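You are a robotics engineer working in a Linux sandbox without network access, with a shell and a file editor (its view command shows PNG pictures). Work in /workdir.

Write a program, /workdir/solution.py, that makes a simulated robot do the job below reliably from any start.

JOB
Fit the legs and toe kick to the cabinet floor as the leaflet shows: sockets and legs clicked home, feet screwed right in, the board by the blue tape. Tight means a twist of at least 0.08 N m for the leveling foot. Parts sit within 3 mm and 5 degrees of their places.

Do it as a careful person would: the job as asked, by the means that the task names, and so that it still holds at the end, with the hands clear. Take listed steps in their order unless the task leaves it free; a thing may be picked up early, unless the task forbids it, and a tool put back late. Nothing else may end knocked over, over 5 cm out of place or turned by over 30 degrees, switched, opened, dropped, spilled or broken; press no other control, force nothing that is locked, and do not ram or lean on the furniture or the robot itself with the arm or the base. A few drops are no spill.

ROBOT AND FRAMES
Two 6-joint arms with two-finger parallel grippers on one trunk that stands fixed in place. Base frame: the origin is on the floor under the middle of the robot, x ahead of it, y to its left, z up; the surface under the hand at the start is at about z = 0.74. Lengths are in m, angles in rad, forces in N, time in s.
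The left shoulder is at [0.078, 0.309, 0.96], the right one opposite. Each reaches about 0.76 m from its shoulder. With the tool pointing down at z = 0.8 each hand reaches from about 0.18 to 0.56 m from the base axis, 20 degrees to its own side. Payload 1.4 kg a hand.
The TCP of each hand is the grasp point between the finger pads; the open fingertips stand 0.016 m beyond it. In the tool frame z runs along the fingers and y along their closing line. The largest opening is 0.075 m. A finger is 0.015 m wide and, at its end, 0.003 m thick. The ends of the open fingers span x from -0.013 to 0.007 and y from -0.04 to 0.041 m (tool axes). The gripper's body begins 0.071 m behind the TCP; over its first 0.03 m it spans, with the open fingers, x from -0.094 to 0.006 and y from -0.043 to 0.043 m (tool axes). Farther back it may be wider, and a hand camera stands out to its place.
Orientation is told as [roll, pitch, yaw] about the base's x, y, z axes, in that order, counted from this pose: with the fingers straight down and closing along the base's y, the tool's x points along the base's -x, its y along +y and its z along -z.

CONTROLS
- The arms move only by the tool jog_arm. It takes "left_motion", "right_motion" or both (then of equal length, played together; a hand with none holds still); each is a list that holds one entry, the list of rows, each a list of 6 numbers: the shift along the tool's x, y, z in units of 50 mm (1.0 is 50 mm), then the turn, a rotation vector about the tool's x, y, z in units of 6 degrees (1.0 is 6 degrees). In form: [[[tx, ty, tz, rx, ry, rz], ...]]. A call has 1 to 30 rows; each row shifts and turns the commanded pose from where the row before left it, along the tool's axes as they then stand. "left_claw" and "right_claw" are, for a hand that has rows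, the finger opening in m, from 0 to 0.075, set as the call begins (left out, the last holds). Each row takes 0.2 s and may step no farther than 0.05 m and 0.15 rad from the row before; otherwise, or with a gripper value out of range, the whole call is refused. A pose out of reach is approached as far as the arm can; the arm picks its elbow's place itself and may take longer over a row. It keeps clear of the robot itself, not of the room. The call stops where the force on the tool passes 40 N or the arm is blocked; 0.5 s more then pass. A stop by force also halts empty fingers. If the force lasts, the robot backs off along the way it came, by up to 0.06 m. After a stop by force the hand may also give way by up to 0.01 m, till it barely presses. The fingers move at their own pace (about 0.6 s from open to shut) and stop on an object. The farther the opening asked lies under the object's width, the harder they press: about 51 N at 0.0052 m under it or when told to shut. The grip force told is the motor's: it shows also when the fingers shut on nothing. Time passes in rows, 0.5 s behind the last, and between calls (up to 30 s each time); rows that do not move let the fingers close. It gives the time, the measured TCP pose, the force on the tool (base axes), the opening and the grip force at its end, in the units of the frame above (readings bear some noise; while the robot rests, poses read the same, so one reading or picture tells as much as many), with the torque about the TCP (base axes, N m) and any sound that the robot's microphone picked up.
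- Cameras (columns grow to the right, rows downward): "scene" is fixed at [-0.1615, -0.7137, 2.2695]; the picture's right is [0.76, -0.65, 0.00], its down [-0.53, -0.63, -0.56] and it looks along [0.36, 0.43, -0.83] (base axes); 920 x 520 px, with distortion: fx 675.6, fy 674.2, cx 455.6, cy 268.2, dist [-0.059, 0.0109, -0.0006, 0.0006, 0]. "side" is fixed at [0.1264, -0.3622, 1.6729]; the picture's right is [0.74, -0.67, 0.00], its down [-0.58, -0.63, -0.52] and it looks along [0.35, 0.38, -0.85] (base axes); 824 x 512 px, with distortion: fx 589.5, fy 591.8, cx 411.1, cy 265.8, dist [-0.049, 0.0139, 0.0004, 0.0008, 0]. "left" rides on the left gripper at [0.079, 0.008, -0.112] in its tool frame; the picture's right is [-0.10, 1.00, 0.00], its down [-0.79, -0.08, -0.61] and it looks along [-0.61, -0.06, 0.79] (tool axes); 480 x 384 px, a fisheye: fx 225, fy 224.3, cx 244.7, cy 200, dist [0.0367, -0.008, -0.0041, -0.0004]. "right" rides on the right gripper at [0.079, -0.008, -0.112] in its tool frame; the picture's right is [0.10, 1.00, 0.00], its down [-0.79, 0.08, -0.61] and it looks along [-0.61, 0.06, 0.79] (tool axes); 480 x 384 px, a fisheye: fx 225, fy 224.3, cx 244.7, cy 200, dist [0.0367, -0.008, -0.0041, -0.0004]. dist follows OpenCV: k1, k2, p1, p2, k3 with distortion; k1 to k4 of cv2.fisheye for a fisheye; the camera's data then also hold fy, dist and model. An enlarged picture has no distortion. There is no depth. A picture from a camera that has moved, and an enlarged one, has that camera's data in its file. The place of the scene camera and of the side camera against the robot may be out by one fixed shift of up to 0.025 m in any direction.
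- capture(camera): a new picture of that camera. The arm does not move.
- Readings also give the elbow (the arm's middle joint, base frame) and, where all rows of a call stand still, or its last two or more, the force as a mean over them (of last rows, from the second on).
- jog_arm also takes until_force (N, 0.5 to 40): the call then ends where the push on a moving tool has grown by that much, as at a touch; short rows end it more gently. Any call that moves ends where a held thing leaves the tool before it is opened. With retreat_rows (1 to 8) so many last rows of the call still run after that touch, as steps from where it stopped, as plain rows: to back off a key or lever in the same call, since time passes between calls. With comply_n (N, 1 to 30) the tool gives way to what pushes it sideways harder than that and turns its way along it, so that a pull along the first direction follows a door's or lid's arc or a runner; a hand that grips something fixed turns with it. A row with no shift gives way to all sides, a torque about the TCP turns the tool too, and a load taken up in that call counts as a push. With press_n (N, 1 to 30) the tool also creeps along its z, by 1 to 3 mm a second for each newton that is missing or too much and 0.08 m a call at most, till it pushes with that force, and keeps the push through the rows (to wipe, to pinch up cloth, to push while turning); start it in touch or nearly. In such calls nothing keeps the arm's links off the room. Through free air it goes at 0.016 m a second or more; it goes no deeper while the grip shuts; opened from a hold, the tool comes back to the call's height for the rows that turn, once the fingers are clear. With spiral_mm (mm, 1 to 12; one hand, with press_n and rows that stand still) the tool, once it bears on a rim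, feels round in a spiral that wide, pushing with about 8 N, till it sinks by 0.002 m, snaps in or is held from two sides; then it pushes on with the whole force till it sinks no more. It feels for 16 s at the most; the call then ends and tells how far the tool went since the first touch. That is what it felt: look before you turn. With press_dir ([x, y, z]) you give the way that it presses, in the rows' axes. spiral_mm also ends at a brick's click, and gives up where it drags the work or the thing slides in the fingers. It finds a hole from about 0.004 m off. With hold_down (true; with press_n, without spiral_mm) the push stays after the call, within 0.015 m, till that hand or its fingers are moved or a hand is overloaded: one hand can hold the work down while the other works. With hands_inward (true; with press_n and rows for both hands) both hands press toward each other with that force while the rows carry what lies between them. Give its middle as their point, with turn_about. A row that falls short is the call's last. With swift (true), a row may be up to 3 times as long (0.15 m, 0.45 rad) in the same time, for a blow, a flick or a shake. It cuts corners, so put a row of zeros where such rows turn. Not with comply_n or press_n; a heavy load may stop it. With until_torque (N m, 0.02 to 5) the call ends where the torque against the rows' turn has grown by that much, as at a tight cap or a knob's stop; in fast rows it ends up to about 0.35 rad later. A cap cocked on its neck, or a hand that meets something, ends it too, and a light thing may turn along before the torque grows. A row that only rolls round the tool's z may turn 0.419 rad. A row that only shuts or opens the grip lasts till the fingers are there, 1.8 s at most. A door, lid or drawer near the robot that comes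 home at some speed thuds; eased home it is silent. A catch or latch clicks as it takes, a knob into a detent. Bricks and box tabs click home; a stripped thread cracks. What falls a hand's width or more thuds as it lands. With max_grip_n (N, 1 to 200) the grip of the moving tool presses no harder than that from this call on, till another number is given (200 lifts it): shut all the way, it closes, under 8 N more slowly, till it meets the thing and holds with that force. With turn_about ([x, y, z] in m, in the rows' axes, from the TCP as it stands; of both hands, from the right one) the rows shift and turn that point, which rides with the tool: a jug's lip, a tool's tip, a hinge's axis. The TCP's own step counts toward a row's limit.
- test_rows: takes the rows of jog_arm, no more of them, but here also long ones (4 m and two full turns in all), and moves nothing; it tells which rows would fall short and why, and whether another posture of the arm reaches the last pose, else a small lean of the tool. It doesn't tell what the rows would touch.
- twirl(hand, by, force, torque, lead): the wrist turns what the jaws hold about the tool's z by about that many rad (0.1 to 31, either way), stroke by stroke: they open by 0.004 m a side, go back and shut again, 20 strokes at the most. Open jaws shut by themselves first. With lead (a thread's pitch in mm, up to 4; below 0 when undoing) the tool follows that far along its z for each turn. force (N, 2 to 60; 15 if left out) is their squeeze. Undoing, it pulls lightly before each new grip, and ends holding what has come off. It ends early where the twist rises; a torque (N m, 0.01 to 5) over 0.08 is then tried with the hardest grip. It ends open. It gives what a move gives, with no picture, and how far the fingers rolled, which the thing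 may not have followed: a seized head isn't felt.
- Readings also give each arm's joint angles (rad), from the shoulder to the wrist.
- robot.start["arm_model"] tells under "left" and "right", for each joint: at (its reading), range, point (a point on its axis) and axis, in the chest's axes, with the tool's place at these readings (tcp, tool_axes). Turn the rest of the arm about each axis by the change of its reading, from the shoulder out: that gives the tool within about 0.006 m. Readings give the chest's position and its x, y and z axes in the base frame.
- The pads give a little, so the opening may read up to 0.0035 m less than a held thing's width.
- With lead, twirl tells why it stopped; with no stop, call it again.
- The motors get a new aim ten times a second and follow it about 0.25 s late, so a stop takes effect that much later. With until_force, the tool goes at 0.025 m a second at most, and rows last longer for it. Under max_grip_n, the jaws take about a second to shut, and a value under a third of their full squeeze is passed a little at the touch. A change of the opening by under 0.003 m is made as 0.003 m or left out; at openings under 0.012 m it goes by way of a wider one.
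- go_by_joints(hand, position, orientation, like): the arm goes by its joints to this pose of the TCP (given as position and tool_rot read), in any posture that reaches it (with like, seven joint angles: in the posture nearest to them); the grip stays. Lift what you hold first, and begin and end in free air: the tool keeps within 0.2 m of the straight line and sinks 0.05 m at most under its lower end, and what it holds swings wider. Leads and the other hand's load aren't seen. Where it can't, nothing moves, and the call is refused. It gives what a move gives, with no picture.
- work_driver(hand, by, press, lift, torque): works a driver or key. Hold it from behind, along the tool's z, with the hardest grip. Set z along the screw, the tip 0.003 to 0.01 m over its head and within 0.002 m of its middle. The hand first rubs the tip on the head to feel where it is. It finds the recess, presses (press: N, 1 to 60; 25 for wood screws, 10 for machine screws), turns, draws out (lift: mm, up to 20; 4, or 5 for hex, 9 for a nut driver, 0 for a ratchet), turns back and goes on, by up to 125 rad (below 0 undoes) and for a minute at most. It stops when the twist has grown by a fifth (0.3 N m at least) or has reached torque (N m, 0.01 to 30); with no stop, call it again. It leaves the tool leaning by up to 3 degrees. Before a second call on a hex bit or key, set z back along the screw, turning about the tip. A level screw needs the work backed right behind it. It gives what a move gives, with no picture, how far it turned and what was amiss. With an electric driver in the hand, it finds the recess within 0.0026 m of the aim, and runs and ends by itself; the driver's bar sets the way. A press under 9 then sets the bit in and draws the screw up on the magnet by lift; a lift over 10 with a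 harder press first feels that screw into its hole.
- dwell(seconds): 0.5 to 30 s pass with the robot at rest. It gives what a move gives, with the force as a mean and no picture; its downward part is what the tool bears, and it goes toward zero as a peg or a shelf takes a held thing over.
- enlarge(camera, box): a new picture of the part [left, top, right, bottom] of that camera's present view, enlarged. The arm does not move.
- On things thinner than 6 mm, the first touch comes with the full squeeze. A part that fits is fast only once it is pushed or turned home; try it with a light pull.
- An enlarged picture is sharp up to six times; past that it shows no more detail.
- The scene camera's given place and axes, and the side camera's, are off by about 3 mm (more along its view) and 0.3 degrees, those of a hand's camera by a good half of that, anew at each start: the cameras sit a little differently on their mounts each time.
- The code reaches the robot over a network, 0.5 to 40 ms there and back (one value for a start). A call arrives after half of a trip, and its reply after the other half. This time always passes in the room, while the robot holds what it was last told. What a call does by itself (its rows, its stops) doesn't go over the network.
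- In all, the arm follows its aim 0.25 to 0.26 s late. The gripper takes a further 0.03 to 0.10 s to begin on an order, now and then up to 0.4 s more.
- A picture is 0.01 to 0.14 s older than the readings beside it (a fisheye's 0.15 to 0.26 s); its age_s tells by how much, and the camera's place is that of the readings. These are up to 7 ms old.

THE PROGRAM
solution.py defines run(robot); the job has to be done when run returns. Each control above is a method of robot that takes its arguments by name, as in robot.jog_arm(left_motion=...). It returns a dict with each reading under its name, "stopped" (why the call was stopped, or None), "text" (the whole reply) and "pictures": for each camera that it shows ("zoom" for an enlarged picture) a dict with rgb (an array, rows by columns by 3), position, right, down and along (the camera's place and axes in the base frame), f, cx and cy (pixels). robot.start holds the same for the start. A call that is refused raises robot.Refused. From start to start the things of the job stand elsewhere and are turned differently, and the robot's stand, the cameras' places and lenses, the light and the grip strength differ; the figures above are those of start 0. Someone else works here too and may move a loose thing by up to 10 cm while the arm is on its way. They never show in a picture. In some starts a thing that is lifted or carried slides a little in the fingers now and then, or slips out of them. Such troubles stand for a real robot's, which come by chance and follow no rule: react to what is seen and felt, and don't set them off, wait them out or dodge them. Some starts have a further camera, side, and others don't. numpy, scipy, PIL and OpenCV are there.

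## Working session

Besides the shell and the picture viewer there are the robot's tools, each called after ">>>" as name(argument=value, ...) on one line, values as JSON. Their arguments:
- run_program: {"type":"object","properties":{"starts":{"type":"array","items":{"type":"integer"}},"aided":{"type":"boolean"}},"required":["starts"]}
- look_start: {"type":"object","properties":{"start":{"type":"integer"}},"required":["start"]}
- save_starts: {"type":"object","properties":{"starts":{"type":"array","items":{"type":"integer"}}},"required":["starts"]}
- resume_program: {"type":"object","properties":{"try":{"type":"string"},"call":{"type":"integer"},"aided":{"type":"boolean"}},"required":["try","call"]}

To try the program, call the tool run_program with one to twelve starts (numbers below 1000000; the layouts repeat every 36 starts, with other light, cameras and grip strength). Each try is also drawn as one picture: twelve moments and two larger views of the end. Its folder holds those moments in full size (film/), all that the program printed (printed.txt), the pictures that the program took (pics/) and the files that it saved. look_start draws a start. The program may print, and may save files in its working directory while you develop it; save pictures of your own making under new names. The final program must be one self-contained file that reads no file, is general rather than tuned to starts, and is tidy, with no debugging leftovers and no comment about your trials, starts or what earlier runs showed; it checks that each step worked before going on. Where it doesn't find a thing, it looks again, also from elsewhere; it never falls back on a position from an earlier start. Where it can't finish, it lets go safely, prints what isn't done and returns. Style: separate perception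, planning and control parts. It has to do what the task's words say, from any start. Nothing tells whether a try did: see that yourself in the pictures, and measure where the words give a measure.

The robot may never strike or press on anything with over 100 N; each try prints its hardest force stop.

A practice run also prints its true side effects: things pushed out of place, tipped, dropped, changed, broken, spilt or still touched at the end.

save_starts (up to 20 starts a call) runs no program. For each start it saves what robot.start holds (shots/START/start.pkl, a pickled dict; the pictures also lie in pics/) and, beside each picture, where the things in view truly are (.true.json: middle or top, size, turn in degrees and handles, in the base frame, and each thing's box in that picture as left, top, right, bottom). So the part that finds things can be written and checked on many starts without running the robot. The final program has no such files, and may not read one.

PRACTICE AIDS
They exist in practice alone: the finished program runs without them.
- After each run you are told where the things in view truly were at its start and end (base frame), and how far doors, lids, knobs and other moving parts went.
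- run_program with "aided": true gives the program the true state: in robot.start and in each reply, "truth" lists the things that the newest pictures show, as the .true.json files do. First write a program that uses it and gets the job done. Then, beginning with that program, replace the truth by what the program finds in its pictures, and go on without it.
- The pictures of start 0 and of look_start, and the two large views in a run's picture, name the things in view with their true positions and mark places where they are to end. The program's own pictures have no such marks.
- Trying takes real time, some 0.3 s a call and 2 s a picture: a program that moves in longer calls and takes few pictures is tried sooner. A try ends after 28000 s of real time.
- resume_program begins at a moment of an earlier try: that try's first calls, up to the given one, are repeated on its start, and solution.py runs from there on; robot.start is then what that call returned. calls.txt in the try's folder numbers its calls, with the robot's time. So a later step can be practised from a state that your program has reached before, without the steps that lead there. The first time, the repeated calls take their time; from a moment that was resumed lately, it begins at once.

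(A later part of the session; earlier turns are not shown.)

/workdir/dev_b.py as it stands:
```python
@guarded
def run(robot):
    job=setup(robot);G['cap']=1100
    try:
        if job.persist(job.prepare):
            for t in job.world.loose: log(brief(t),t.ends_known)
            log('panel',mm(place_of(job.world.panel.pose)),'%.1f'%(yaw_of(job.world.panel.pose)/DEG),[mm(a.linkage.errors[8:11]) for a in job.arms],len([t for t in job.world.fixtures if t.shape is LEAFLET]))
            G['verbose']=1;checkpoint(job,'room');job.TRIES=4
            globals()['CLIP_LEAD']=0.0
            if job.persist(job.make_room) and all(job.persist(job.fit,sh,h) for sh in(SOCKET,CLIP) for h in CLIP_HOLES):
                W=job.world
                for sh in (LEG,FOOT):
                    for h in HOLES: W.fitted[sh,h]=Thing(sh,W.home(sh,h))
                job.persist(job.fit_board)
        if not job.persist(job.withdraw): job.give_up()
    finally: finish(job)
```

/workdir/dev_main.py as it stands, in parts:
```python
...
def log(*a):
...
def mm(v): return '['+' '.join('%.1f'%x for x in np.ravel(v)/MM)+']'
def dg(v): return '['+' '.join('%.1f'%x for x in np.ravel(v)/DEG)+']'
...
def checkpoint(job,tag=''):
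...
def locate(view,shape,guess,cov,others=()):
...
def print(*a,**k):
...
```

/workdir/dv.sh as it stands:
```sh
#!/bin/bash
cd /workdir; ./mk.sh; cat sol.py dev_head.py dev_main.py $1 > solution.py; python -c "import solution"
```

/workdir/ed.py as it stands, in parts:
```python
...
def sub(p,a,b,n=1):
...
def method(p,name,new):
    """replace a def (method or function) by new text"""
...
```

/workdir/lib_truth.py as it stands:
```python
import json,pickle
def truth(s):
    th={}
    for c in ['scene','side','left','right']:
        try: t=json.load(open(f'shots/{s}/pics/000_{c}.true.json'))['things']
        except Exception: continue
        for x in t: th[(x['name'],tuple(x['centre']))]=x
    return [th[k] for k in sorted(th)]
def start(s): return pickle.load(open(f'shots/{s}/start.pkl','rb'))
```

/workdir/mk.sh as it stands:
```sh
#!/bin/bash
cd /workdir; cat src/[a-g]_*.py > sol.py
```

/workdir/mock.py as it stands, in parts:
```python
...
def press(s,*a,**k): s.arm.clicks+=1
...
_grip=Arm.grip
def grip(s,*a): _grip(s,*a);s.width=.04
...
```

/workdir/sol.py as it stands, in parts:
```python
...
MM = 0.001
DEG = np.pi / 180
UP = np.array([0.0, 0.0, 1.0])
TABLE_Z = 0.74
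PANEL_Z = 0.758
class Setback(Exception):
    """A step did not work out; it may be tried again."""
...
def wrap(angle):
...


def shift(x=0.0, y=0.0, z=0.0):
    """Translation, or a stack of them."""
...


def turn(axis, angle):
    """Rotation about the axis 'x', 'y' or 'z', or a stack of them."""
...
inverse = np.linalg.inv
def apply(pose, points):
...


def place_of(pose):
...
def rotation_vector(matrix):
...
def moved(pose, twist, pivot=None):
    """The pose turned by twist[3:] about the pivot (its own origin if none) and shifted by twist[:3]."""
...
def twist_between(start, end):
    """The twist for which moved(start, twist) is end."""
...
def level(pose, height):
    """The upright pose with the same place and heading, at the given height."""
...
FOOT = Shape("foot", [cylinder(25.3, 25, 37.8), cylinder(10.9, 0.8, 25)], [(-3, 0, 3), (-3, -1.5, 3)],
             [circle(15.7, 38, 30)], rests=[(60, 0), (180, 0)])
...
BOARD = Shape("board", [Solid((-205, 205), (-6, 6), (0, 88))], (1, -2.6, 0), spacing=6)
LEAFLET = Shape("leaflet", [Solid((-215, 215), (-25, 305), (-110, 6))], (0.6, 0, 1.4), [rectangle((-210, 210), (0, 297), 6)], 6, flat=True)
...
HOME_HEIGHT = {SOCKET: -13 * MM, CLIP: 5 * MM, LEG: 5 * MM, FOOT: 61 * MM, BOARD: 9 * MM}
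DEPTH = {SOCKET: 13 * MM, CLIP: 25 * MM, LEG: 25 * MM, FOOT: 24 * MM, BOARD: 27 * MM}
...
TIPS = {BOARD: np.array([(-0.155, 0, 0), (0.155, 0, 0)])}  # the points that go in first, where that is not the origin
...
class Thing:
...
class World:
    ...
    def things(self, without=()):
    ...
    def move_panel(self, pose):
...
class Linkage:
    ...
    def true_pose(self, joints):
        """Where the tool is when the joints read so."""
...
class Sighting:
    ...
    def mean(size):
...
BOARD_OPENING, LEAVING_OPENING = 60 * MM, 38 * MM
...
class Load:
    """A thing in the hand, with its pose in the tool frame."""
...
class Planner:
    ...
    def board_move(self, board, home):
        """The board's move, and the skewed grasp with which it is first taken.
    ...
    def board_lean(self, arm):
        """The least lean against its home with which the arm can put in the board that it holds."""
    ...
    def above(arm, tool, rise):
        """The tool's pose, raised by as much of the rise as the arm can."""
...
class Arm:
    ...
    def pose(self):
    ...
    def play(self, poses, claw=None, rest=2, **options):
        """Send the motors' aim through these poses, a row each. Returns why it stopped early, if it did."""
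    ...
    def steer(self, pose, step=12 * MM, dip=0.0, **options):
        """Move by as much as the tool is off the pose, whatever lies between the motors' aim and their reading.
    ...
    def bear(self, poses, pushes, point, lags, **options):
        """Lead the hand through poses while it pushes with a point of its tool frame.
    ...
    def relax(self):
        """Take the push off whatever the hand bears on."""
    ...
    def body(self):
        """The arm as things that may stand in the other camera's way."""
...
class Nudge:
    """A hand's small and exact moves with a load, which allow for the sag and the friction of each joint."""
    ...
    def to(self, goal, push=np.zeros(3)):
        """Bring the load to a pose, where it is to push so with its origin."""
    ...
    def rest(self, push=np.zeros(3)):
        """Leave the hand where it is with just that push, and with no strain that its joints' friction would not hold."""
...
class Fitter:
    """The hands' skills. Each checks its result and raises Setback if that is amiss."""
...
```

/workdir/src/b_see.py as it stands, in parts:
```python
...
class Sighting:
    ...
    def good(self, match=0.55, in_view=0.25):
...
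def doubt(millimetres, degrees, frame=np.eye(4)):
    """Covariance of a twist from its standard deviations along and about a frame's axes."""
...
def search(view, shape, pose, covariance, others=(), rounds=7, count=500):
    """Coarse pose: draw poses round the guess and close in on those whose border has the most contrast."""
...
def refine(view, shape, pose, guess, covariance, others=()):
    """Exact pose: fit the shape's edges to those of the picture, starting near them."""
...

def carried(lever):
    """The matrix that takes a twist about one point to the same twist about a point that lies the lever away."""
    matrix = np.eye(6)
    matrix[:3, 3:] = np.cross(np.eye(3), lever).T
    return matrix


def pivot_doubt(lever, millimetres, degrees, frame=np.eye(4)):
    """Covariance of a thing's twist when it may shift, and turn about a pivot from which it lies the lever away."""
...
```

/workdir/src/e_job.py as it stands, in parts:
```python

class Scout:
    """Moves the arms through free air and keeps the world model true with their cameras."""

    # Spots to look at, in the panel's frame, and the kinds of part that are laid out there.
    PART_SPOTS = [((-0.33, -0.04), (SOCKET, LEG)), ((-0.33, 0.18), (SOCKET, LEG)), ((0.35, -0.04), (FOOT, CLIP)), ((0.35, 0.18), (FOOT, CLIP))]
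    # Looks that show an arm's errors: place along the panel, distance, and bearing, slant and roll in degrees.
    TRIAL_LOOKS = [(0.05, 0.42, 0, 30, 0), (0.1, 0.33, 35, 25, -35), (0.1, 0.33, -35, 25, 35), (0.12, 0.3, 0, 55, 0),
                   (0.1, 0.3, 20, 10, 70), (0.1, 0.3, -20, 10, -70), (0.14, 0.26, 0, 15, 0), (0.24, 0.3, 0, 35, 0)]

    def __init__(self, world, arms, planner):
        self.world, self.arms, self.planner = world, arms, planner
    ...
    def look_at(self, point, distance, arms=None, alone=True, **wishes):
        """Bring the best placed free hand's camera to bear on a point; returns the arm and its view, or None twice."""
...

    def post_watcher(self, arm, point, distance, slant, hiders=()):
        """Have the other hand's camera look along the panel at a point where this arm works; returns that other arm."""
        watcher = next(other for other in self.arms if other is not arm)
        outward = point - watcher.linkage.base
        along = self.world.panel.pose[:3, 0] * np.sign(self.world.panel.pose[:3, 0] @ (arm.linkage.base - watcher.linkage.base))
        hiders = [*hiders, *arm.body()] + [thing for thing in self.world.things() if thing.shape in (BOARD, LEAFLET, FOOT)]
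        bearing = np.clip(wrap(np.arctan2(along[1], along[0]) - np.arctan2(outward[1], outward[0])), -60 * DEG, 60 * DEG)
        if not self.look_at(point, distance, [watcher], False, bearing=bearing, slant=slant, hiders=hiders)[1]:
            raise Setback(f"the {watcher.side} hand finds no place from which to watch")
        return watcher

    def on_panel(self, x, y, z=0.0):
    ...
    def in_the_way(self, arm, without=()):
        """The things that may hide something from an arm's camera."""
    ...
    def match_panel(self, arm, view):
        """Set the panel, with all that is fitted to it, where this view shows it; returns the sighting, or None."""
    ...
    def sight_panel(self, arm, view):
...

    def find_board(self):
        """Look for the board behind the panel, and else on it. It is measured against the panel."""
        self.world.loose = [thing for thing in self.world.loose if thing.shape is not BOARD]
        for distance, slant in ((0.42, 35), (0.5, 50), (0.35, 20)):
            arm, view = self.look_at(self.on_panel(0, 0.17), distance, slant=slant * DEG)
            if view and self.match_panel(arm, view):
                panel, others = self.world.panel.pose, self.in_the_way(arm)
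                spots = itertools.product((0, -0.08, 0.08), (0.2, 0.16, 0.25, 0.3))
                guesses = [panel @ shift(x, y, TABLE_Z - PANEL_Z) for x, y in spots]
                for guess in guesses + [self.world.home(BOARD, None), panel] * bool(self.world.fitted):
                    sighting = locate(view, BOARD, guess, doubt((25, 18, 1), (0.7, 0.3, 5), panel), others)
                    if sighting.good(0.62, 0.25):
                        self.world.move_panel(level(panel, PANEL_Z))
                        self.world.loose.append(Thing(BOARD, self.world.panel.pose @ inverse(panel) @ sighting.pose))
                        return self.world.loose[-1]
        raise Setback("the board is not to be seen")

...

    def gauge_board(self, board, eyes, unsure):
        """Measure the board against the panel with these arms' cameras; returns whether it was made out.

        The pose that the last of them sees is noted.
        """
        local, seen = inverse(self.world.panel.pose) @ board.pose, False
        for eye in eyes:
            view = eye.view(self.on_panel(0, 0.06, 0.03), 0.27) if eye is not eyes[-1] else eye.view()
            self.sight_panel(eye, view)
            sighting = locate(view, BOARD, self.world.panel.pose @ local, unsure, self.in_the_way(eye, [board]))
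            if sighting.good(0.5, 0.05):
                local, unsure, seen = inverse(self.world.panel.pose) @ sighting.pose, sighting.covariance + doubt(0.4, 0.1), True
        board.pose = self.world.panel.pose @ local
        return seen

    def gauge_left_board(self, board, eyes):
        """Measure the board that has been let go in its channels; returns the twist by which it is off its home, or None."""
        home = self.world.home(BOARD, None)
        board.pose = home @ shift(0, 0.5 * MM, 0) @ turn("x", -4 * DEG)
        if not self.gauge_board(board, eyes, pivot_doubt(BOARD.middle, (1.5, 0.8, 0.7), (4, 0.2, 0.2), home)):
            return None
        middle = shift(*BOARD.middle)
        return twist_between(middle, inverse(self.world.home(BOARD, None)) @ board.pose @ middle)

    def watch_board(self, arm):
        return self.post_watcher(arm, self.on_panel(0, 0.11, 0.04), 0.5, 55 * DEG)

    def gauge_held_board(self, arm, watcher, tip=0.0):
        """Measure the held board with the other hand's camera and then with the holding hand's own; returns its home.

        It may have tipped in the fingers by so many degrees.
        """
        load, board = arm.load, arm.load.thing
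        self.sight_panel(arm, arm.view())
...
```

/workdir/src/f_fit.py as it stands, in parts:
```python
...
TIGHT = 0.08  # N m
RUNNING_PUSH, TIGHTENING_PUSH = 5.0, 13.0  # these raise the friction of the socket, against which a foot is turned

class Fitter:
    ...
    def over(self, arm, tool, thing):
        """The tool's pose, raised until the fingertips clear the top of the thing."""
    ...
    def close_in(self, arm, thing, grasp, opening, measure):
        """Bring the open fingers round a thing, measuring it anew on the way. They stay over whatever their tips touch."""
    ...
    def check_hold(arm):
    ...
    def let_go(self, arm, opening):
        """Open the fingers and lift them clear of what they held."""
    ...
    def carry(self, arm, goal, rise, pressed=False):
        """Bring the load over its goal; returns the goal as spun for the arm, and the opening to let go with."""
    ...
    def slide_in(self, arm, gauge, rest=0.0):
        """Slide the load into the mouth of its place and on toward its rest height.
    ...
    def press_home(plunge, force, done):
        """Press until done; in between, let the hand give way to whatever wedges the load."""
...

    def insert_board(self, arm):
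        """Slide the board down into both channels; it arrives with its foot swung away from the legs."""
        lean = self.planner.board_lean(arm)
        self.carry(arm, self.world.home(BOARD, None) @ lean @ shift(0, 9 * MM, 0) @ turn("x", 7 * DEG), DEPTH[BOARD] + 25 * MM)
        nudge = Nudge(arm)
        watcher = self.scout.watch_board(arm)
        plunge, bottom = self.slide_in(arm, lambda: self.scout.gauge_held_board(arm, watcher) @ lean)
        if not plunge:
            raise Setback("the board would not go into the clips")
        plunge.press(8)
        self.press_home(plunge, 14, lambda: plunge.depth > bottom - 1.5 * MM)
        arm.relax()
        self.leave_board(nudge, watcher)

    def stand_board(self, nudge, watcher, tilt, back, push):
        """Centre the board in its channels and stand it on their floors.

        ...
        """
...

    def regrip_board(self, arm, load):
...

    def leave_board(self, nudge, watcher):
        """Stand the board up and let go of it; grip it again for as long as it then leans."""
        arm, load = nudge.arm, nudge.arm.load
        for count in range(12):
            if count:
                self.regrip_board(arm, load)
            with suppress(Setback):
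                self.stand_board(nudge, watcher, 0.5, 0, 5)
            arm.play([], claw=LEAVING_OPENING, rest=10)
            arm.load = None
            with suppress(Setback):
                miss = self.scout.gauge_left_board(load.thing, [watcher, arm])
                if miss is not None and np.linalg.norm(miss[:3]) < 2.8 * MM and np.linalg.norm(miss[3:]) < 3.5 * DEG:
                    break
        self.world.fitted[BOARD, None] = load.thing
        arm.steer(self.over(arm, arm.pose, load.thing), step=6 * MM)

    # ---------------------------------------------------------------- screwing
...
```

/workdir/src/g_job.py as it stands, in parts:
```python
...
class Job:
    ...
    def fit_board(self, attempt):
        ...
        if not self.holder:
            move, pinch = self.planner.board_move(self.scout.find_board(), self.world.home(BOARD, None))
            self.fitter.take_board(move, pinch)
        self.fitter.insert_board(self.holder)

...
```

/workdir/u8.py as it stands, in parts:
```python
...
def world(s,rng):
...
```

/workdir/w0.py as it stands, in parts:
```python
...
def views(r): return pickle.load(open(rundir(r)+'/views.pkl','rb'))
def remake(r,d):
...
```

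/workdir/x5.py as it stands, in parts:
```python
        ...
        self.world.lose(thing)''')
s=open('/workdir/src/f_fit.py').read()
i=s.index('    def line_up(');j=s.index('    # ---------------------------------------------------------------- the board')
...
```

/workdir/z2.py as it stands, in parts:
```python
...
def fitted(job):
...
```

```bash
cd /workdir && cp -r src src_bak9 && cat ed.py && cat > e2.py <<'EOF'
from ed import *
method('src/f_fit.py','take_board','''    def pinch_board(self, move, pinch, force):
        """Close the fingers lightly on the board. From above it shows poorly, so the hand finds its way by the panel."""
        arm, board = move.arm, move.thing
        local = inverse(self.world.panel.pose) @ board.pose

        def measure(again):
            self.scout.match_panel(arm, arm.view())
            board.pose = self.world.panel.pose @ local

        self.close_in(arm, board, pinch, BOARD_OPENING, measure)
        start = arm.pose
        arm.grip(force)
        self.world.loose.remove(board)
        arm.load = Load(board, inverse(move.grasp), move.width)
        return start

    def take_board(self, move, pinch, force, share=0.2):
        """Lift the board out of its stand, let it swing into line with the fingers, and only then grip it hard.

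        Fingers that pinch it askew would wedge it in the stand, so the hand pushes its top the other way.
        """
        arm, start = move.arm, self.pinch_board(move, pinch, force)
        skew = rotation_vector(pinch @ inverse(move.grasp))[0]
        push = share * force * np.clip(skew / (8 * DEG), -1, 1) * move.thing.pose[:3, 1] + BOARD_WEIGHT * UP
        way = [self.planner.above(arm, start, rise) for rise in np.arange(0, 28, 1.5) * MM]
        arm.bear(way, [push] * len(way), np.zeros(3), [arm.lag] * len(way))
        arm.grip(30)
        for rise in np.arange(33, 97, 7) * MM:
            if rise < 41 * MM or arm.width > move.width + 1 * MM:
                way.append(self.planner.above(arm, shift(*0.6 * (27 * MM - rise) * self.world.panel.pose[:3, 1]) @ start, rise))
                arm.steer(way[-1], step=3 * MM, rest=1)
        arm.grip()
        if arm.width > move.width + 3 * MM:
            any(arm.steer(pose, step=3 * MM, until_force=6) for pose in way[:18:-1] + way[18::-6])
            self.let_go(arm, BOARD_OPENING)
            raise Setback("the board did not come out of its stand")
        self.check_hold(arm)
        if abs(move.grasp[0, 3]) > 20 * MM:  # off its middle, the board may have tipped in the fingers
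            self.scout.gauge_held_board(arm, self.scout.watch_board(arm), SHIFTED_BOARD)
''')
method('src/f_fit.py','insert_board','''    def insert_board(self, arm):
        """Slide the board down into both channels; it arrives with its foot swung away from the legs."""
        arrival = self.planner.board_lean(arm) @ shift(0, 9 * MM, 0) @ turn("x", 7 * DEG)
        self.carry(arm, self.world.home(BOARD, None) @ arrival, DEPTH[BOARD] + 25 * MM)
        self.scout.gauge_held_board(arm, self.scout.watch_board(arm, face=True), SHIFTED_BOARD)
        lean, nudge, watcher = self.planner.board_lean(arm), Nudge(arm), self.scout.watch_board(arm)
        plunge, bottom = self.slide_in(arm, lambda: self.scout.gauge_held_board(arm, watcher) @ lean)
        if not plunge:
            raise Setback("the board would not go into the clips")
        plunge.press(8)
        if plunge.depth < bottom - 4 * MM:
            self.press_home(plunge, 14, lambda: plunge.depth > bottom - 4 * MM)
        arm.relax()
        self.leave_board(nudge, watcher)
''')
method('src/f_fit.py','stand_board','''    def stand_board(self, nudge, watcher, far=1.6, pull=2.5, last=0.5, tilt=0.0):
        """Centre the board in its channels and stand it on their floors.

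        A clip has play on its socket, and tips over under the board unless its ring has been drawn out against the socket.
        """
        arm = nudge.arm
        arm.steer(shift(0, 0, 3 * MM) @ arm.pose, step=2 * MM)
        home = self.scout.gauge_held_board(arm, watcher)
        _, aside, height = apply(inverse(home) @ arm.load.thing.pose, TIPS[BOARD]).T
        if np.abs(aside).max() > 6 * MM or height.max() > 10 * MM:
            raise Setback("the board is not in its channels")
        outward, home = home[:3, 1], home @ turn("x", -tilt * DEG)
        nudge.to(home @ shift(0, 0, 2.5 * MM))
        for height, down in ((2.5, 0), (1, 0), (-1, 6)):
            nudge.to(home @ shift(0, far * MM, height * MM), pull * outward - down * UP)
        nudge.rest(last * outward - BOARD_WEIGHT * UP)
''')
method('src/f_fit.py','leave_board','''    def leave_board(self, nudge, watcher):
        """Stand the board up and let go of it; grip it again for as long as it then leans."""
        arm, load = nudge.arm, nudge.arm.load
        for count in range(8):
            if count:
                self.regrip_board(arm, load)
            self.stand_board(nudge, watcher)
            arm.play([], claw=LEAVING_OPENING, rest=10)
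            arm.load = None
            if self.scout.board_is_home(load.thing, [watcher, arm]):
                break
        self.world.loose.append(load.thing)
        arm.steer(self.over(arm, arm.pose, load.thing), step=6 * MM)
        if not self.scout.board_is_home(load.thing, [watcher, arm]):
            raise Setback("the board does not stand straight in its clips")
        self.world.fitted[BOARD, None] = self.world.loose.pop()
''')
sub('src/f_fit.py','''RUNNING_PUSH, TIGHTENING_PUSH''','''BOARD_WEIGHT = 3.0
RUNNING_PUSH, TIGHTENING_PUSH''')
method('src/e_job.py','post_watcher','''    def post_watcher(self, arm, point, distance, slant, hiders=(), across=False):
        """Have the other hand's camera look along the panel, or across it, at a point where this arm works; returns that other arm."""
        watcher = next(other for other in self.arms if other is not arm)
        outward, (along, sight) = point - watcher.linkage.base, self.world.panel.pose[:3, :2].T
        sight = sight if across else along * np.sign(along @ (arm.linkage.base - watcher.linkage.base))
        hiders = [*hiders, *arm.body()] + [thing for thing in self.world.things() if thing.shape in (BOARD, LEAFLET, FOOT)]
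        bearing = np.clip(wrap(np.arctan2(sight[1], sight[0]) - np.arctan2(outward[1], outward[0])), -60 * DEG, 60 * DEG)
        if not self.look_at(point, distance, [watcher], False, bearing=bearing, slant=slant, hiders=hiders)[1]:
            raise Setback(f"the {watcher.side} hand finds no place from which to watch")
        return watcher
''')
method('src/e_job.py','gauge_board','''    def gauge_board(self, board, eyes, unsure):
        """Measure the board against the panel with these arms' cameras; returns whether the first of them made it out.

        The pose that the last of them sees is noted.
        """
        local, seen = inverse(self.world.panel.pose) @ board.pose, []
        for eye in eyes:
            view = eye.view(self.on_panel(0, 0.06, 0.03), 0.27) if eye is not eyes[-1] else eye.view()
            self.sight_panel(eye, view)
            sighting = locate_board(view, self.world.panel.pose @ local, unsure, self.in_the_way(eye, [board]))
            seen.append(sighting.good(0.6, 0.05))
            if all(seen):
                local, unsure = inverse(self.world.panel.pose) @ sighting.pose, sighting.covariance + doubt(0.4, 0.1)
        board.pose = self.world.panel.pose @ local
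        return seen[0]
''')
method('src/e_job.py','gauge_left_board','''    def gauge_left_board(self, board, eyes):
        """Measure the board that has been let go in its channels; returns the twist by which it is off its home, or None."""
        home = self.world.home(BOARD, None)
        board.pose = home @ shift(0, 0.5 * MM, 0) @ turn("x", -4 * DEG)
        if not self.gauge_board(board, eyes, pivot_doubt(BOARD.middle, (2.5, 0.8, 0.7), (4, 0.2, 0.2), home)):
            return None
        middle = shift(*BOARD.middle)
        return twist_between(middle, inverse(self.world.home(BOARD, None)) @ board.pose @ middle)

    def board_is_home(self, board, eyes):
        miss = self.gauge_left_board(board, eyes)
        return miss is not None and np.linalg.norm(miss[:3]) < 2.8 * MM and np.linalg.norm(miss[3:]) < 3.5 * DEG
''')
method('src/e_job.py','watch_board','''    def watch_board(self, arm, face=False):
        """Have the other hand's camera watch the board from its end, or else look at its face; returns that other arm."""
        return self.post_watcher(arm, self.on_panel(0, 0.11, 0.04 + 0.07 * face), 0.5, 55 * DEG, across=face)
''')
method('src/e_job.py','gauge_held_board','''    def gauge_held_board(self, arm, watcher, unsure=HELD_BOARD):
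        """Measure the held board with the other hand's camera and then with the holding hand's own; returns its home."""
        load, board = arm.load, arm.load.thing
        self.sight_panel(arm, arm.view())
        board.pose = arm.pose @ load.seat
        if not self.gauge_board(board, [watcher, arm], doubt(*unsure, board.pose)):
            raise Setback("the board in the hand can't be made out")
        load.seat = inverse(arm.pose) @ board.pose
        return self.world.home(BOARD, None)
''')
sub('src/e_job.py','''

class Scout:''','''

# How far off a board in the hand may be, in millimetres and degrees: as it is, and when it may have slid in the fingers.
HELD_BOARD, SHIFTED_BOARD = ((4, 4, 3), (2, 1.5, 1)), ((12, 6, 10), (4, 5, 2))


class Scout:''')
method('src/e_job.py','find_board','''    def find_board(self, touched=False):
        """Look for the board behind the panel. One that has been touched may be on the panel too, or stand askew."""
        self.world.loose = [thing for thing in self.world.loose if thing.shape is not BOARD]
        spots = [(x, y, TABLE_Z - PANEL_Z) for x, y in itertools.product((0, -0.08, 0.08), (0.2, 0.16, 0.25, 0.3))]
        spots += [(0, 0.116, HOME_HEIGHT[BOARD]), (0, 0, 0)] * touched
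        for distance, slant in ((0.42, 35), (0.5, 50), (0.35, 20)):
            arm, view = self.look_at(self.on_panel(0, 0.17), distance, slant=slant * DEG)
            if view and self.match_panel(arm, view):
                panel, others, best = self.world.panel.pose, self.in_the_way(arm), None
                unsure = doubt((25, 18, 8), (5, 2, 5), panel) if touched else doubt((25, 18, 1), (0.7, 0.3, 5), panel)
                for spot in spots:
                    sighting = locate_board(view, panel @ shift(*spot), unsure, others)
                    if sighting.good(best.match if best else 0.62, 0.25):
                        best = sighting
                    if best and best.match > 0.85:
                        break
                if best:
                    self.world.move_panel(level(panel, PANEL_Z))
                    self.world.loose.append(Thing(BOARD, self.world.panel.pose @ inverse(panel) @ best.pose))
                    return self.world.loose[-1]
        raise Setback("the board is not to be seen")
''')
sub('src/b_see.py','''def carried(lever):''','''def locate_board(view, guess, covariance, others):
    """Like locate; but since some of the board's long edges fit in many places, a middling fit is tried anew from round about."""
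    best, random = locate(view, BOARD, guess, covariance, others), np.random.default_rng(0)
    for twist in random.multivariate_normal(np.zeros(6), 2 * covariance, 6):
        if best.match < 0.85:
            start = search(view, BOARD, moved(guess, twist, apply(guess, BOARD.middle)), covariance, others, rounds=9)[0]
            other = refine(view, BOARD, start, guess, covariance, others)
            best = other if other.match > best.match + 0.05 else best
    return best


def carried(lever):''')
sub('src/g_job.py','''            move, pinch = self.planner.board_move(self.scout.find_board(), self.world.home(BOARD, None))
            self.fitter.take_board(move, pinch)''','''            move, pinch = self.planner.board_move(self.scout.find_board(touched=attempt > 0), self.world.home(BOARD, None))
            self.fitter.take_board(move, pinch, (12, 20, 30)[attempt % 3])''')
EOF
python e2.py && ./mk.sh && grep -n "board" dev_main.py | cut -c1-220; grep -n "take_board" mock.py | cut -c1-250; cat x40.py
```

```text
import re
def sub(p,a,b,n=1):
    p='/workdir/src/'+p if '.' in p and not p.startswith('dev') else '/workdir/'+p
    s=open(p).read();assert s.count(a)>=1,('missing',a[:60]);assert n==0 or s.count(a)==n,('count',s.count(a),a[:60]);open(p,'w').write(s.replace(a,b))
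def method(p,name,new):
    """replace a def (method or function) by new text"""
    p='/workdir/src/'+p;L=open(p).read().split('\n')
    idx=[i for i,l in enumerate(L) if re.match(r'\s*def %s\('%name,l)];assert len(idx)==1,(name,idx)
    i=idx[0];ind=len(L[i])-len(L[i].lstrip());j=i+1
    while j<len(L) and (not L[j].strip() or len(L[j])-len(L[j].lstrip())>ind): j+=1
    while not L[j-1].strip(): j-=1
    while L[i-1].strip().startswith('@'): i-=1
    if not new.strip(): j+=1
    L[i:j]=new.strip('\n').split('\n') if new.strip() else [];open(p,'w').write('\n'.join(L))
58:note(Fitter,'take_board',lambda s,m,g,f:'B%s x%.0f p%.0f sk%.0f ln%.0f'%(m.arm.side[0],m.grasp[0,3]/MM,ang(m.grasp),np.linalg.norm(rotation_vector(g@inverse(m.grasp)))/DEG,np.arccos(m.goal[2,2].clip(-1,1))/DEG))
import pickle,glob,sys,numpy as np
D=np.pi/180
for f in sorted(glob.glob('runs/%s_*/trials.pkl'%sys.argv[1])):
    R=pickle.load(open(f,'rb'));print(f.split('/')[1])
    for r in R:
        B,C=r['truth'];Bh,Ch=r['held'];m=r['miss']
        s=lambda B,C:('%.0f %.1f %.0f t%d'%B[0] if B else '-')+' c'+','.join('%d'%c[2] for c in C)
        print('  %-14s'%str(r['manner']),'at y%.1f z%.1f r%.1f'%(r['at'][1]*1e3,r['at'][2]*1e3,r['at'][3]/D),'| held',s(Bh,Ch),'| open',s(B,C),'| seen',None if m is None else '%.0f %.1f %.1f r%.1f'%(*(m[:3]*1e3),m[3]/D))Traceback (most recent call last):
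  File "/workdir/e2.py", line 2, in <module>
    method('src/f_fit.py','take_board','''    def pinch_board(self, move, pinch, force):
    ~~~~~~^^^^^^^^^^^^^^^^^^^^^^^^^^^^^^^^^^^^^^^^^^^^^^^^^^^^^^^^^^^^^^^^^^^^^^^^^^^^^^
            """Close the fingers lightly on the board. From above it shows poorly, so the hand finds its way by the panel."""
            ^^^^^^^^^^^^^^^^^^^^^^^^^^^^^^^^^^^^^^^^^^^^^^^^^^^^^^^^^^^^^^^^^^^^^^^^^^^^^^^^^^^^^^^^^^^^^^^^^^^^^^^^^^^^^^^^^
    ...<36 lines>...
                self.scout.gauge_held_board(arm, self.scout.watch_board(arm), SHIFTED_BOARD)
                ^^^^^^^^^^^^^^^^^^^^^^^^^^^^^^^^^^^^^^^^^^^^^^^^^^^^^^^^^^^^^^^^^^^^^^^^^^^^
    ''')
    ^^^^
  File "/workdir/ed.py", line 7, in method
    p='/workdir/src/'+p;L=open(p).read().split('\n')
                          ~~~~^^^
FileNotFoundError: [Errno 2] No such file or directory: '/workdir/src/src/f_fit.py'
```

```bash
cd /workdir && sed -i "s#'src/#'#g" e2.py && python e2.py && ./mk.sh && cat > dev_c.py <<'EOF'
MANNERS=[(1.6,2.5,.5,0)]*3+[(1.6,2.5,0,0),(1.0,2.5,.5,0),(1.6,1.5,.5,0),(2.2,3.5,1,0),(1.6,2.5,.5,-1),(1.6,2.5,.5,1)]
PINCHES=[(8,0),(8,.25),(14,0),(14,.15),(14,.3),(22,.15),(22,.3),(30,.3)]
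def rt(job,w):
    w.view();T=G['spy'].truth;T=T['things'] if isinstance(T,dict) else T
    f=[t for t in T if t['name']=='cabinet floor'][0];P=shift(*f['centre'][:2],PANEL_Z)@turn('z',f['yaw']*DEG)
    def near(n): return sorted([(apply(inverse(P),np.array(t['centre']))/MM,t) for t in T if t['name']==n and abs(apply(inverse(P),np.array(t['centre']))[0])<.17 and abs(apply(inverse(P),np.array(t['centre']))[1]-.1)<.05],key=lambda x:x[0][0])
    S=near('leg socket');C=near('toe kick clip');B=near('toe kick board');o=np.mean([p for p,_ in S],0)*[1,1,0]-[0,78,0] if len(S)==2 else np.zeros(3)
    return ([(*(p-o).round(1).tolist(),t['tilt']) for p,t in B],[(float(round(p[1]-s[1],1)),round(p[2]),t['tilt'],round(wrap((t['yaw']-f['yaw'])*DEG)/DEG),round(u['yaw']-t['yaw'])%30) for (p,t),(s,u) in zip(C,S)])
def tb(w):
    w.view();T=G['spy'].truth;T=T['things'] if isinstance(T,dict) else T
    return [(round(t['centre'][2]/MM),t['tilt']) for t in T if t['name']=='toe kick board']
def leave_board(self,nudge,watcher):
    arm,load=nudge.arm,nudge.arm.load;job=G['job'];R=[];checkpoint(job,'seated');crept=False
    order=np.random.default_rng(G['spy'].n).permutation(len(MANNERS))
    for count,k in enumerate(order):
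        if count: self.regrip_board(arm,load)
        self.stand_board(nudge,watcher,*MANNERS[k])
        at=twist_between(np.eye(4),inverse(self.world.home(BOARD,None))@arm.linkage.true_pose(arm.joints)@load.seat);F=arm.force@self.world.panel.pose[:3,:3]
        held=rt(job,watcher)
        arm.play([],claw=LEAVING_OPENING,rest=10);arm.load=None;miss=None
        with suppress(Setback): miss=self.scout.gauge_left_board(load.thing,[watcher,arm])
        t=rt(job,watcher);R.append(dict(manner=MANNERS[k],at=at,F=F,held=held,miss=miss,truth=t));pickle.dump(R,open('trials.pkl','wb'))
        log('TRIAL',MANNERS[k],mm(at[:3])+dg(at[3:]),held,'->',None if miss is None else mm(miss[:3])+dg(miss[3:]),t)
        if t[0] and t[0][0][3]<4 and not crept:
            crept=True;G['spy'].dwell(seconds=30);log('CREEP',t,rt(job,watcher))
    self.world.fitted[BOARD,None]=load.thing
    arm.steer(self.over(arm,arm.pose,load.thing),step=6*MM)
Fitter.leave_board=leave_board
_take=Fitter.take_board
def take_board(self,move,pinch,force):
    skew=rotation_vector(pinch@inverse(move.grasp))[0];arm=move.arm;log('SKEW %.0f along %.0f'%(skew/DEG,move.grasp[0,3]/MM))
    if abs(skew)>12*DEG and not G.get('pinched'):
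        G['pinched']=1;z0=tb(arm)
        for k in np.random.default_rng(G['spy'].n).permutation(len(PINCHES)):
            P,share=PINCHES[k];start=self.pinch_board(move,pinch,P);w0=arm.width;b0=tb(arm)
            push=share*P*np.sign(skew)*move.thing.pose[:3,1]+3*UP;way=[self.planner.above(arm,start,r) for r in np.arange(0,10,1.5)*MM]
            arm.bear(way,[push]*len(way),np.zeros(3),[arm.lag]*len(way));d=(place_of(arm.linkage.true_pose(arm.joints))-place_of(start))@move.thing.pose[:3,:3]
            log('PINCH',P,share,'w %.1f %.1f'%(w0/MM,arm.width/MM),'hand',mm(d),'board',b0,tb(arm),'F',(arm.force@move.thing.pose[:3,:3]).round())
            way=way[::-1]+[start]*2;arm.bear(way,[push-6*UP]*len(way),np.zeros(3),[arm.lag]*len(way));arm.bear([start],[push*[.3,.3,0]-2*UP],np.zeros(3),[arm.lag])
            arm.play([],claw=BOARD_OPENING,rest=5);arm.load=None;arm.bend=np.zeros(6);self.world.loose.append(move.thing);arm.steer(self.over(arm,arm.pose,move.thing),step=6*MM)
            b=tb(arm)
            if b and z0 and (abs(b[0][0]-z0[0][0])>3 or b[0][1]>5): log('SPOILT',b);raise Setback('spoilt')
    _take(self,move,pinch,force)
Fitter.take_board=take_board
EOF
cat dev_c.py dev_b.py > dev_y.py; sed -i "s/G\['cap'\]=1100/G['cap']=1000/" dev_y.py; ./dv.sh dev_y.py; grep -n "board" dev_main.py | cut -c1-200; python mock.py "[10,1]" 2>&1 | tail -12 | cut -c1-250
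```

```text
104:            if t['name']=='toe kick board': out.append('board%s t%s y%.0f'%(mm(p*MM),t['tilt'],wrap((t['yaw']-f['yaw'])*DEG)/DEG))
118:    for n in('take','press_again','set_down','rake','pull_panel','insert','screw','let_go','back_off','put_aside','take_board','insert_board','tighten_with_clip','straighten','lift_off'):
145:    for n in('find_missing','learn_ends','find_board','find_panel','check_panel'): trace(Scout,n,lambda s,r,*a:'',n!='learn_ends')
152:    trace(Scout,'gauge_board',lambda s,r,b,*a:tw(np.eye(4),inverse(s.world.home(BOARD,None))@b.pose)+tru(job,None) if b in s.world.fitted.values() else '',False)
153:    trace(Scout,'gauge_held_board',lambda s,r,arm,w:tw(np.eye(4),inverse(r)@arm.load.thing.pose)+' F'+str(arm.force.round(0))+tru(job,None),False)
156:    trace(Scout,'find_board',after_fb,False)
157:    f3=Job.fit_board
158:    def fit_board(self,*a): checkpoint(job,'board');return f3(self,*a)
159:    Job.fit_board=fit_board
    job.persist(job.make_room);job.work();job.persist(job.withdraw)
                               ~~~~~~~~^^
  File "sol.py", line 2594, in work
    if not (self.persist(self.fit_board) if shape is BOARD else self.persist(self.fit, shape, hole)):
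            ~~~~~~~~~~~~^^^^^^^^^^^^^^^^
  File "sol.py", line 2581, in persist
    step(*args, attempt)
    ~~~~^^^^^^^^^^^^^^^^
  File "sol.py", line 2546, in fit_board
    move, pinch = self.planner.board_move(self.scout.find_board(touched=attempt > 0), self.world.home(BOARD, None))
                                          ~~~~~~~~~~~~~~~~~~~~~^^^^^^^^^^^^^^^^^^^^^
TypeError: <lambda>() got an unexpected keyword argument 'touched'
```

```bash
cd /workdir && sed -i "s/trace(Scout,'gauge_held_board',lambda s,r,arm,w:/trace(Scout,'gauge_held_board',lambda s,r,arm,*w:/" dev_main.py && sed -n 154,155p dev_main.py | cut -c1-220; grep -n "find_board\|board" mock.py | cut -c1-260; cat > x41.py <<'EOF'
from w0 import *
import time,sol
np.set_printoptions(precision=1,suppress=True)
for r,ks in (('039_start15',(117,120,123,126)),('039_start28',None),('039_start10',None)):
    V=[d for d in views(r) if d['shape']=='board']
    if ks: V=[d for d in V if d['pic'] in ks]
    else:
        seen=set();V=[d for d in V if d['n']>240 and not (d['pic'] in seen or seen.add(d['pic']))][:7]
    for d in V:
        v,sh,others=remake(r,d);t=time.time();g=d['guess']
        cov=sol.doubt(*sol.SHIFTED_BOARD,g) if d['cov'][0,0]+d['cov'][1,1]<.015**2 else sol.doubt((25,18,8),(5,2,5),g)
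        s=sol.locate_board(v,g,cov,[sol.Thing(getattr(sol,{'cabinet floor':'PANEL','robot':'ROBOT_BEAM'}.get(o.shape.name,o.shape.name.upper())),o.pose) for o in others])
        M=shift(*BOARD.middle);a=twist_between(M,inverse(g)@s.pose@M);b=twist_between(M,inverse(g)@d['pose']@M)
        print(r,d['n'],d['pic'],'fish' if v.fisheye is not None else 'zoom','m%.2f v%.2f'%(s.match,s.in_view),a[:3]/MM,a[3:]/DEG,'old',b[:3]/MM,'%.1fs'%(time.time()-t))
EOF
OMP_NUM_THREADS=1 python x41.py; grep "find_board >" runs/039_start28/log.txt runs/039_start10/log.txt | cut -c1-150
```

```text
    def after_fb(s,r):
        return tw(np.eye(4),inverse(s.world.panel.pose)@r.pose)+tru(job,None)
9:SH={'leg socket':SOCKET,'cabinet leg':LEG,'leveling foot':FOOT,'toe kick clip':CLIP,'toe kick board':BOARD}
44:Scout.find_board=lambda s:s.world.at_hand(BOARD)[0]
58:note(Fitter,'take_board',lambda s,m,g,f:'B%s x%.0f p%.0f sk%.0f ln%.0f'%(m.arm.side[0],m.grasp[0,3]/MM,ang(m.grasp),np.linalg.norm(rotation_vector(g@inverse(m.grasp)))/DEG,np.arccos(m.goal[2,2].clip(-1,1))/DEG))
039_start15 255 117 zoom m0.69 v0.61 [ 4.3 -1.3 -4. ] [ 0.8  4.4 -1.1] old [ 2.4 -0.2 -0.5] 0.4s
039_start15 259 120 zoom m0.57 v0.69 [ 3.  -3.2 -4.6] [ 0.1  7.1 -0.8] old [ 4.4 -4.1 -3.8] 0.4s
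039_start15 263 123 zoom m0.68 v0.67 [ 3.4 -2.3 -3.9] [0.9 6.  0.1] old [ 7.2 -2.4 -3.4] 0.4s
039_start15 267 126 zoom m0.72 v0.67 [ 0.1 -0.5 -1.2] [0.1 4.  0.8] old [ 0.9 -0.7 -0.8] 0.4s
039_start28 255 115 fish m0.84 v0.95 [-3.2 13.3 -3.1] [7.4 0.3 0.4] old [-4.8 15.7 -0. ] 0.4s
039_start28 283 122 fish m0.78 v0.92 [-5.2 23.  -0.2] [10.1 -1.1  3.8] old [24.3 30.4  0.1] 0.4s
039_start28 305 127 zoom m0.83 v0.58 [-1.4 -2.2 -1.4] [ 0.7 -0.8  0.9] old [-0.6 -2.5 -0.6] 0.3s
039_start28 306 128 fish m0.86 v0.27 [ 0.1  6.4 -4.3] [ 5.   1.  -0.6] old [-2.3  1.8 -3.9] 0.2s
039_start28 315 131 zoom m0.68 v0.80 [-11.3  -0.7   4.9] [ 1.7 -2.7 -0.9] old [0.7 1.2 0.1] 0.4s
039_start28 316 132 fish m0.95 v0.26 [ 0.1  1.6 -3.2] [-0.3 -0.5 -0.5] old [-1.7  1.3 -3.1] 0.0s
039_start28 319 134 zoom m0.71 v0.73 [-9.5 -4.1  1.7] [ 1.9 -2.9 -0.8] old [-0.4 -2.1 -1.4] 0.4s
039_start10 266 113 fish m0.90 v0.89 [-30.6  29.6   9.2] [ 0.1 -2.5  8.1] old [-31.7  38.2   0.2] 0.0s
039_start10 281 116 fish m0.94 v0.87 [-30.7  29.5   9.2] [-0.  -2.4  8.4] old [-32.3  38.2   0.1] 0.0s
039_start10 296 119 fish m0.88 v0.88 [-31.   30.3   8.8] [ 0.1 -2.4  8.6] old [-31.9  38.3   0.2] 0.0s
runs/039_start28/log.txt:  41   87.8     find_board > [-1.9 185.8 -18.1][0.1 -0.0 -0.6] T:board[-0.8 185.0 26.0] t0 y-1
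runs/039_start28/log.txt: 255  451.3     find_board > [-4.8 215.8 -18.0][0.1 0.0 0.1] T:board[-4.0 216.0 26.0] t0 y0
runs/039_start28/log.txt: 283  494.0     find_board > [25.0 231.2 -18.1][0.2 -0.0 5.5] T:board[-5.0 214.0 40.0] t7 y0
runs/039_start10/log.txt:  40   76.6     find_board > [-23.2 188.7 -18.2][0.2 -0.0 3.9] T:board[-23.2 187.8 26.0] t0 y4
runs/039_start10/log.txt: 239  384.5     find_board > [-26.3 220.1 -18.1][0.2 -0.0 4.4] T:board[-28.2 219.4 26.0] t0 y5
runs/039_start10/log.txt: 266  440.0     find_board > [-33.6 237.5 -17.7][0.1 -0.0 9.9] T:board[-31.6 223.1 40.0] t4 y7
runs/039_start10/log.txt: 281  474.1     find_board > [-32.3 238.2 -17.9][0.0 -0.0 10.2] T:board[-31.6 223.1 40.0] t4 y7
runs/039_start10/log.txt: 296  508.6     find_board > [-31.9 238.3 -17.8][-0.0 -0.0 10.4] T:board[-32.6 224.0 40.0] t4 y7
```

```bash
cd /workdir && cat > e2.py <<'EOF'
from ed import *
sub('e_job.py','''                    self.world.loose.append(Thing(BOARD, self.world.panel.pose @ inverse(panel) @ best.pose))
                    return self.world.loose[-1]
''','''                    board = Thing(BOARD, self.world.panel.pose @ inverse(panel) @ best.pose)
                    self.world.loose.append(board)
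                    if touched:
                        self.gauge_board(board, [self.watch_board(arm), arm], doubt((5, 8, 6), (4, 2, 2), panel))
                    return board
''')
EOF
python e2.py; sed -i "s/Scout.find_board=lambda s:/Scout.find_board=lambda s,touched=0:/" mock.py; sed -i "s/def after_fb(s,r):/def after_fb(s,r,*a):/" dev_main.py; grep -n "Scout\.\|Fitter\." mock.py | cut -c1-200; ./dv.sh dev_y.py; python mock.py "[10,1]" 2>&1 | tail -5 | cut -c1-250
```

```text
34:Scout.clip_turn=ct
35:_h=Scout.height_of_fitted
39:Scout.height_of_fitted=hf
44:Scout.find_board=lambda s,touched=0:s.world.at_hand(BOARD)[0]
48:Scout.find_missing=fm;Scout.look_into=lambda *a:None
60:Scout.check_panel=lambda s:None
                                          ~~~~~~~~~~~~~~~~~~~~~^^^^^^^^^^^^^^^^^^^^^
  File "/workdir/mock.py", line 44, in <lambda>
    Scout.find_board=lambda s,touched=0:s.world.at_hand(BOARD)[0]
                                        ~~~~~~~~~~~~~~~~~~~~~~^^^
IndexError: list index out of range
```

```bash
cd /workdir && python mock.py "[10]" 2>&1 | grep -v "^ " | head -5 | cut -c1-300; sed -n 22,33p mock.py | cut -c1-220
```

```text
Traceback (most recent call last):
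IndexError: list index out of range
        return {h+'_position':T[:3,3],h+'_tool_rot':Rotation.from_matrix((T@FINGERS_DOWN)[:3,:3]).as_euler('xyz'),h+'_force':[0,0,0],h+'_wrist_torque':[0,0,0],h+'_width':k.get(h+'_claw',a.width),'stopped':None}
def view(s,point=None,radius=0):
    s.robot.pics+=1;v=types.SimpleNamespace(linkage=s.linkage,pose=s.linkage.camera_pose(s.joints,s.mount));v.eye=place_of(v.pose);return v
Arm.view=view
def press(s,*a,**k): s.arm.clicks+=1
Plunge.press=press
_grip=Arm.grip
def grip(s,*a): _grip(s,*a);s.width=.04
Arm.grip=grip;Arm.holds=lambda s,w:s.width==.04
M.locate=lambda v,sh,g,c,o=():Sighting(g.copy(),doubt(.2,.1),1,1,1)
M.refine=lambda v,sh,p,g,c,o=():Sighting(g.copy(),doubt(.2,.1),1,1,1)
def ct(s,w,h): return wrap(2*DEG-max(0,s.world.turned[h]-1085*DEG))
```

```bash
cd /workdir && python - <<'EOF'
s=open('mock.py').read()
s=s.replace("def grip(s,*a): _grip(s,*a);s.width=.04","""WID=[.04]
_pb=Fitter.pinch_board
def pb(s,*a): WID[0]=.0119;return _pb(s,*a)
Fitter.pinch_board=pb
_sz=Fitter.seize
def sz(s,*a): WID[0]=.04;return _sz(s,*a)
Fitter.seize=sz
Scout.board_is_home=lambda s,b,e:s.gauge_left_board(b,e) is not None
def grip(s,*a): _grip(s,*a);s.width=WID[0]""").replace("Arm.holds=lambda s,w:s.width==.04","Arm.holds=lambda s,w:s.width==WID[0]")
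open('mock.py','w').write(s)
EOF
OMP_NUM_THREADS=1 python mock.py "[10,1]" 2>&1 | tail -5 | cut -c1-350
```

```text
10 fit 15 n551 t1219 Pullr30/38 Br x37 p40 sk30 ln1 66s
1 fit 15 n575 t1240 Bl x-1 p0 sk9 ln0 104s
```

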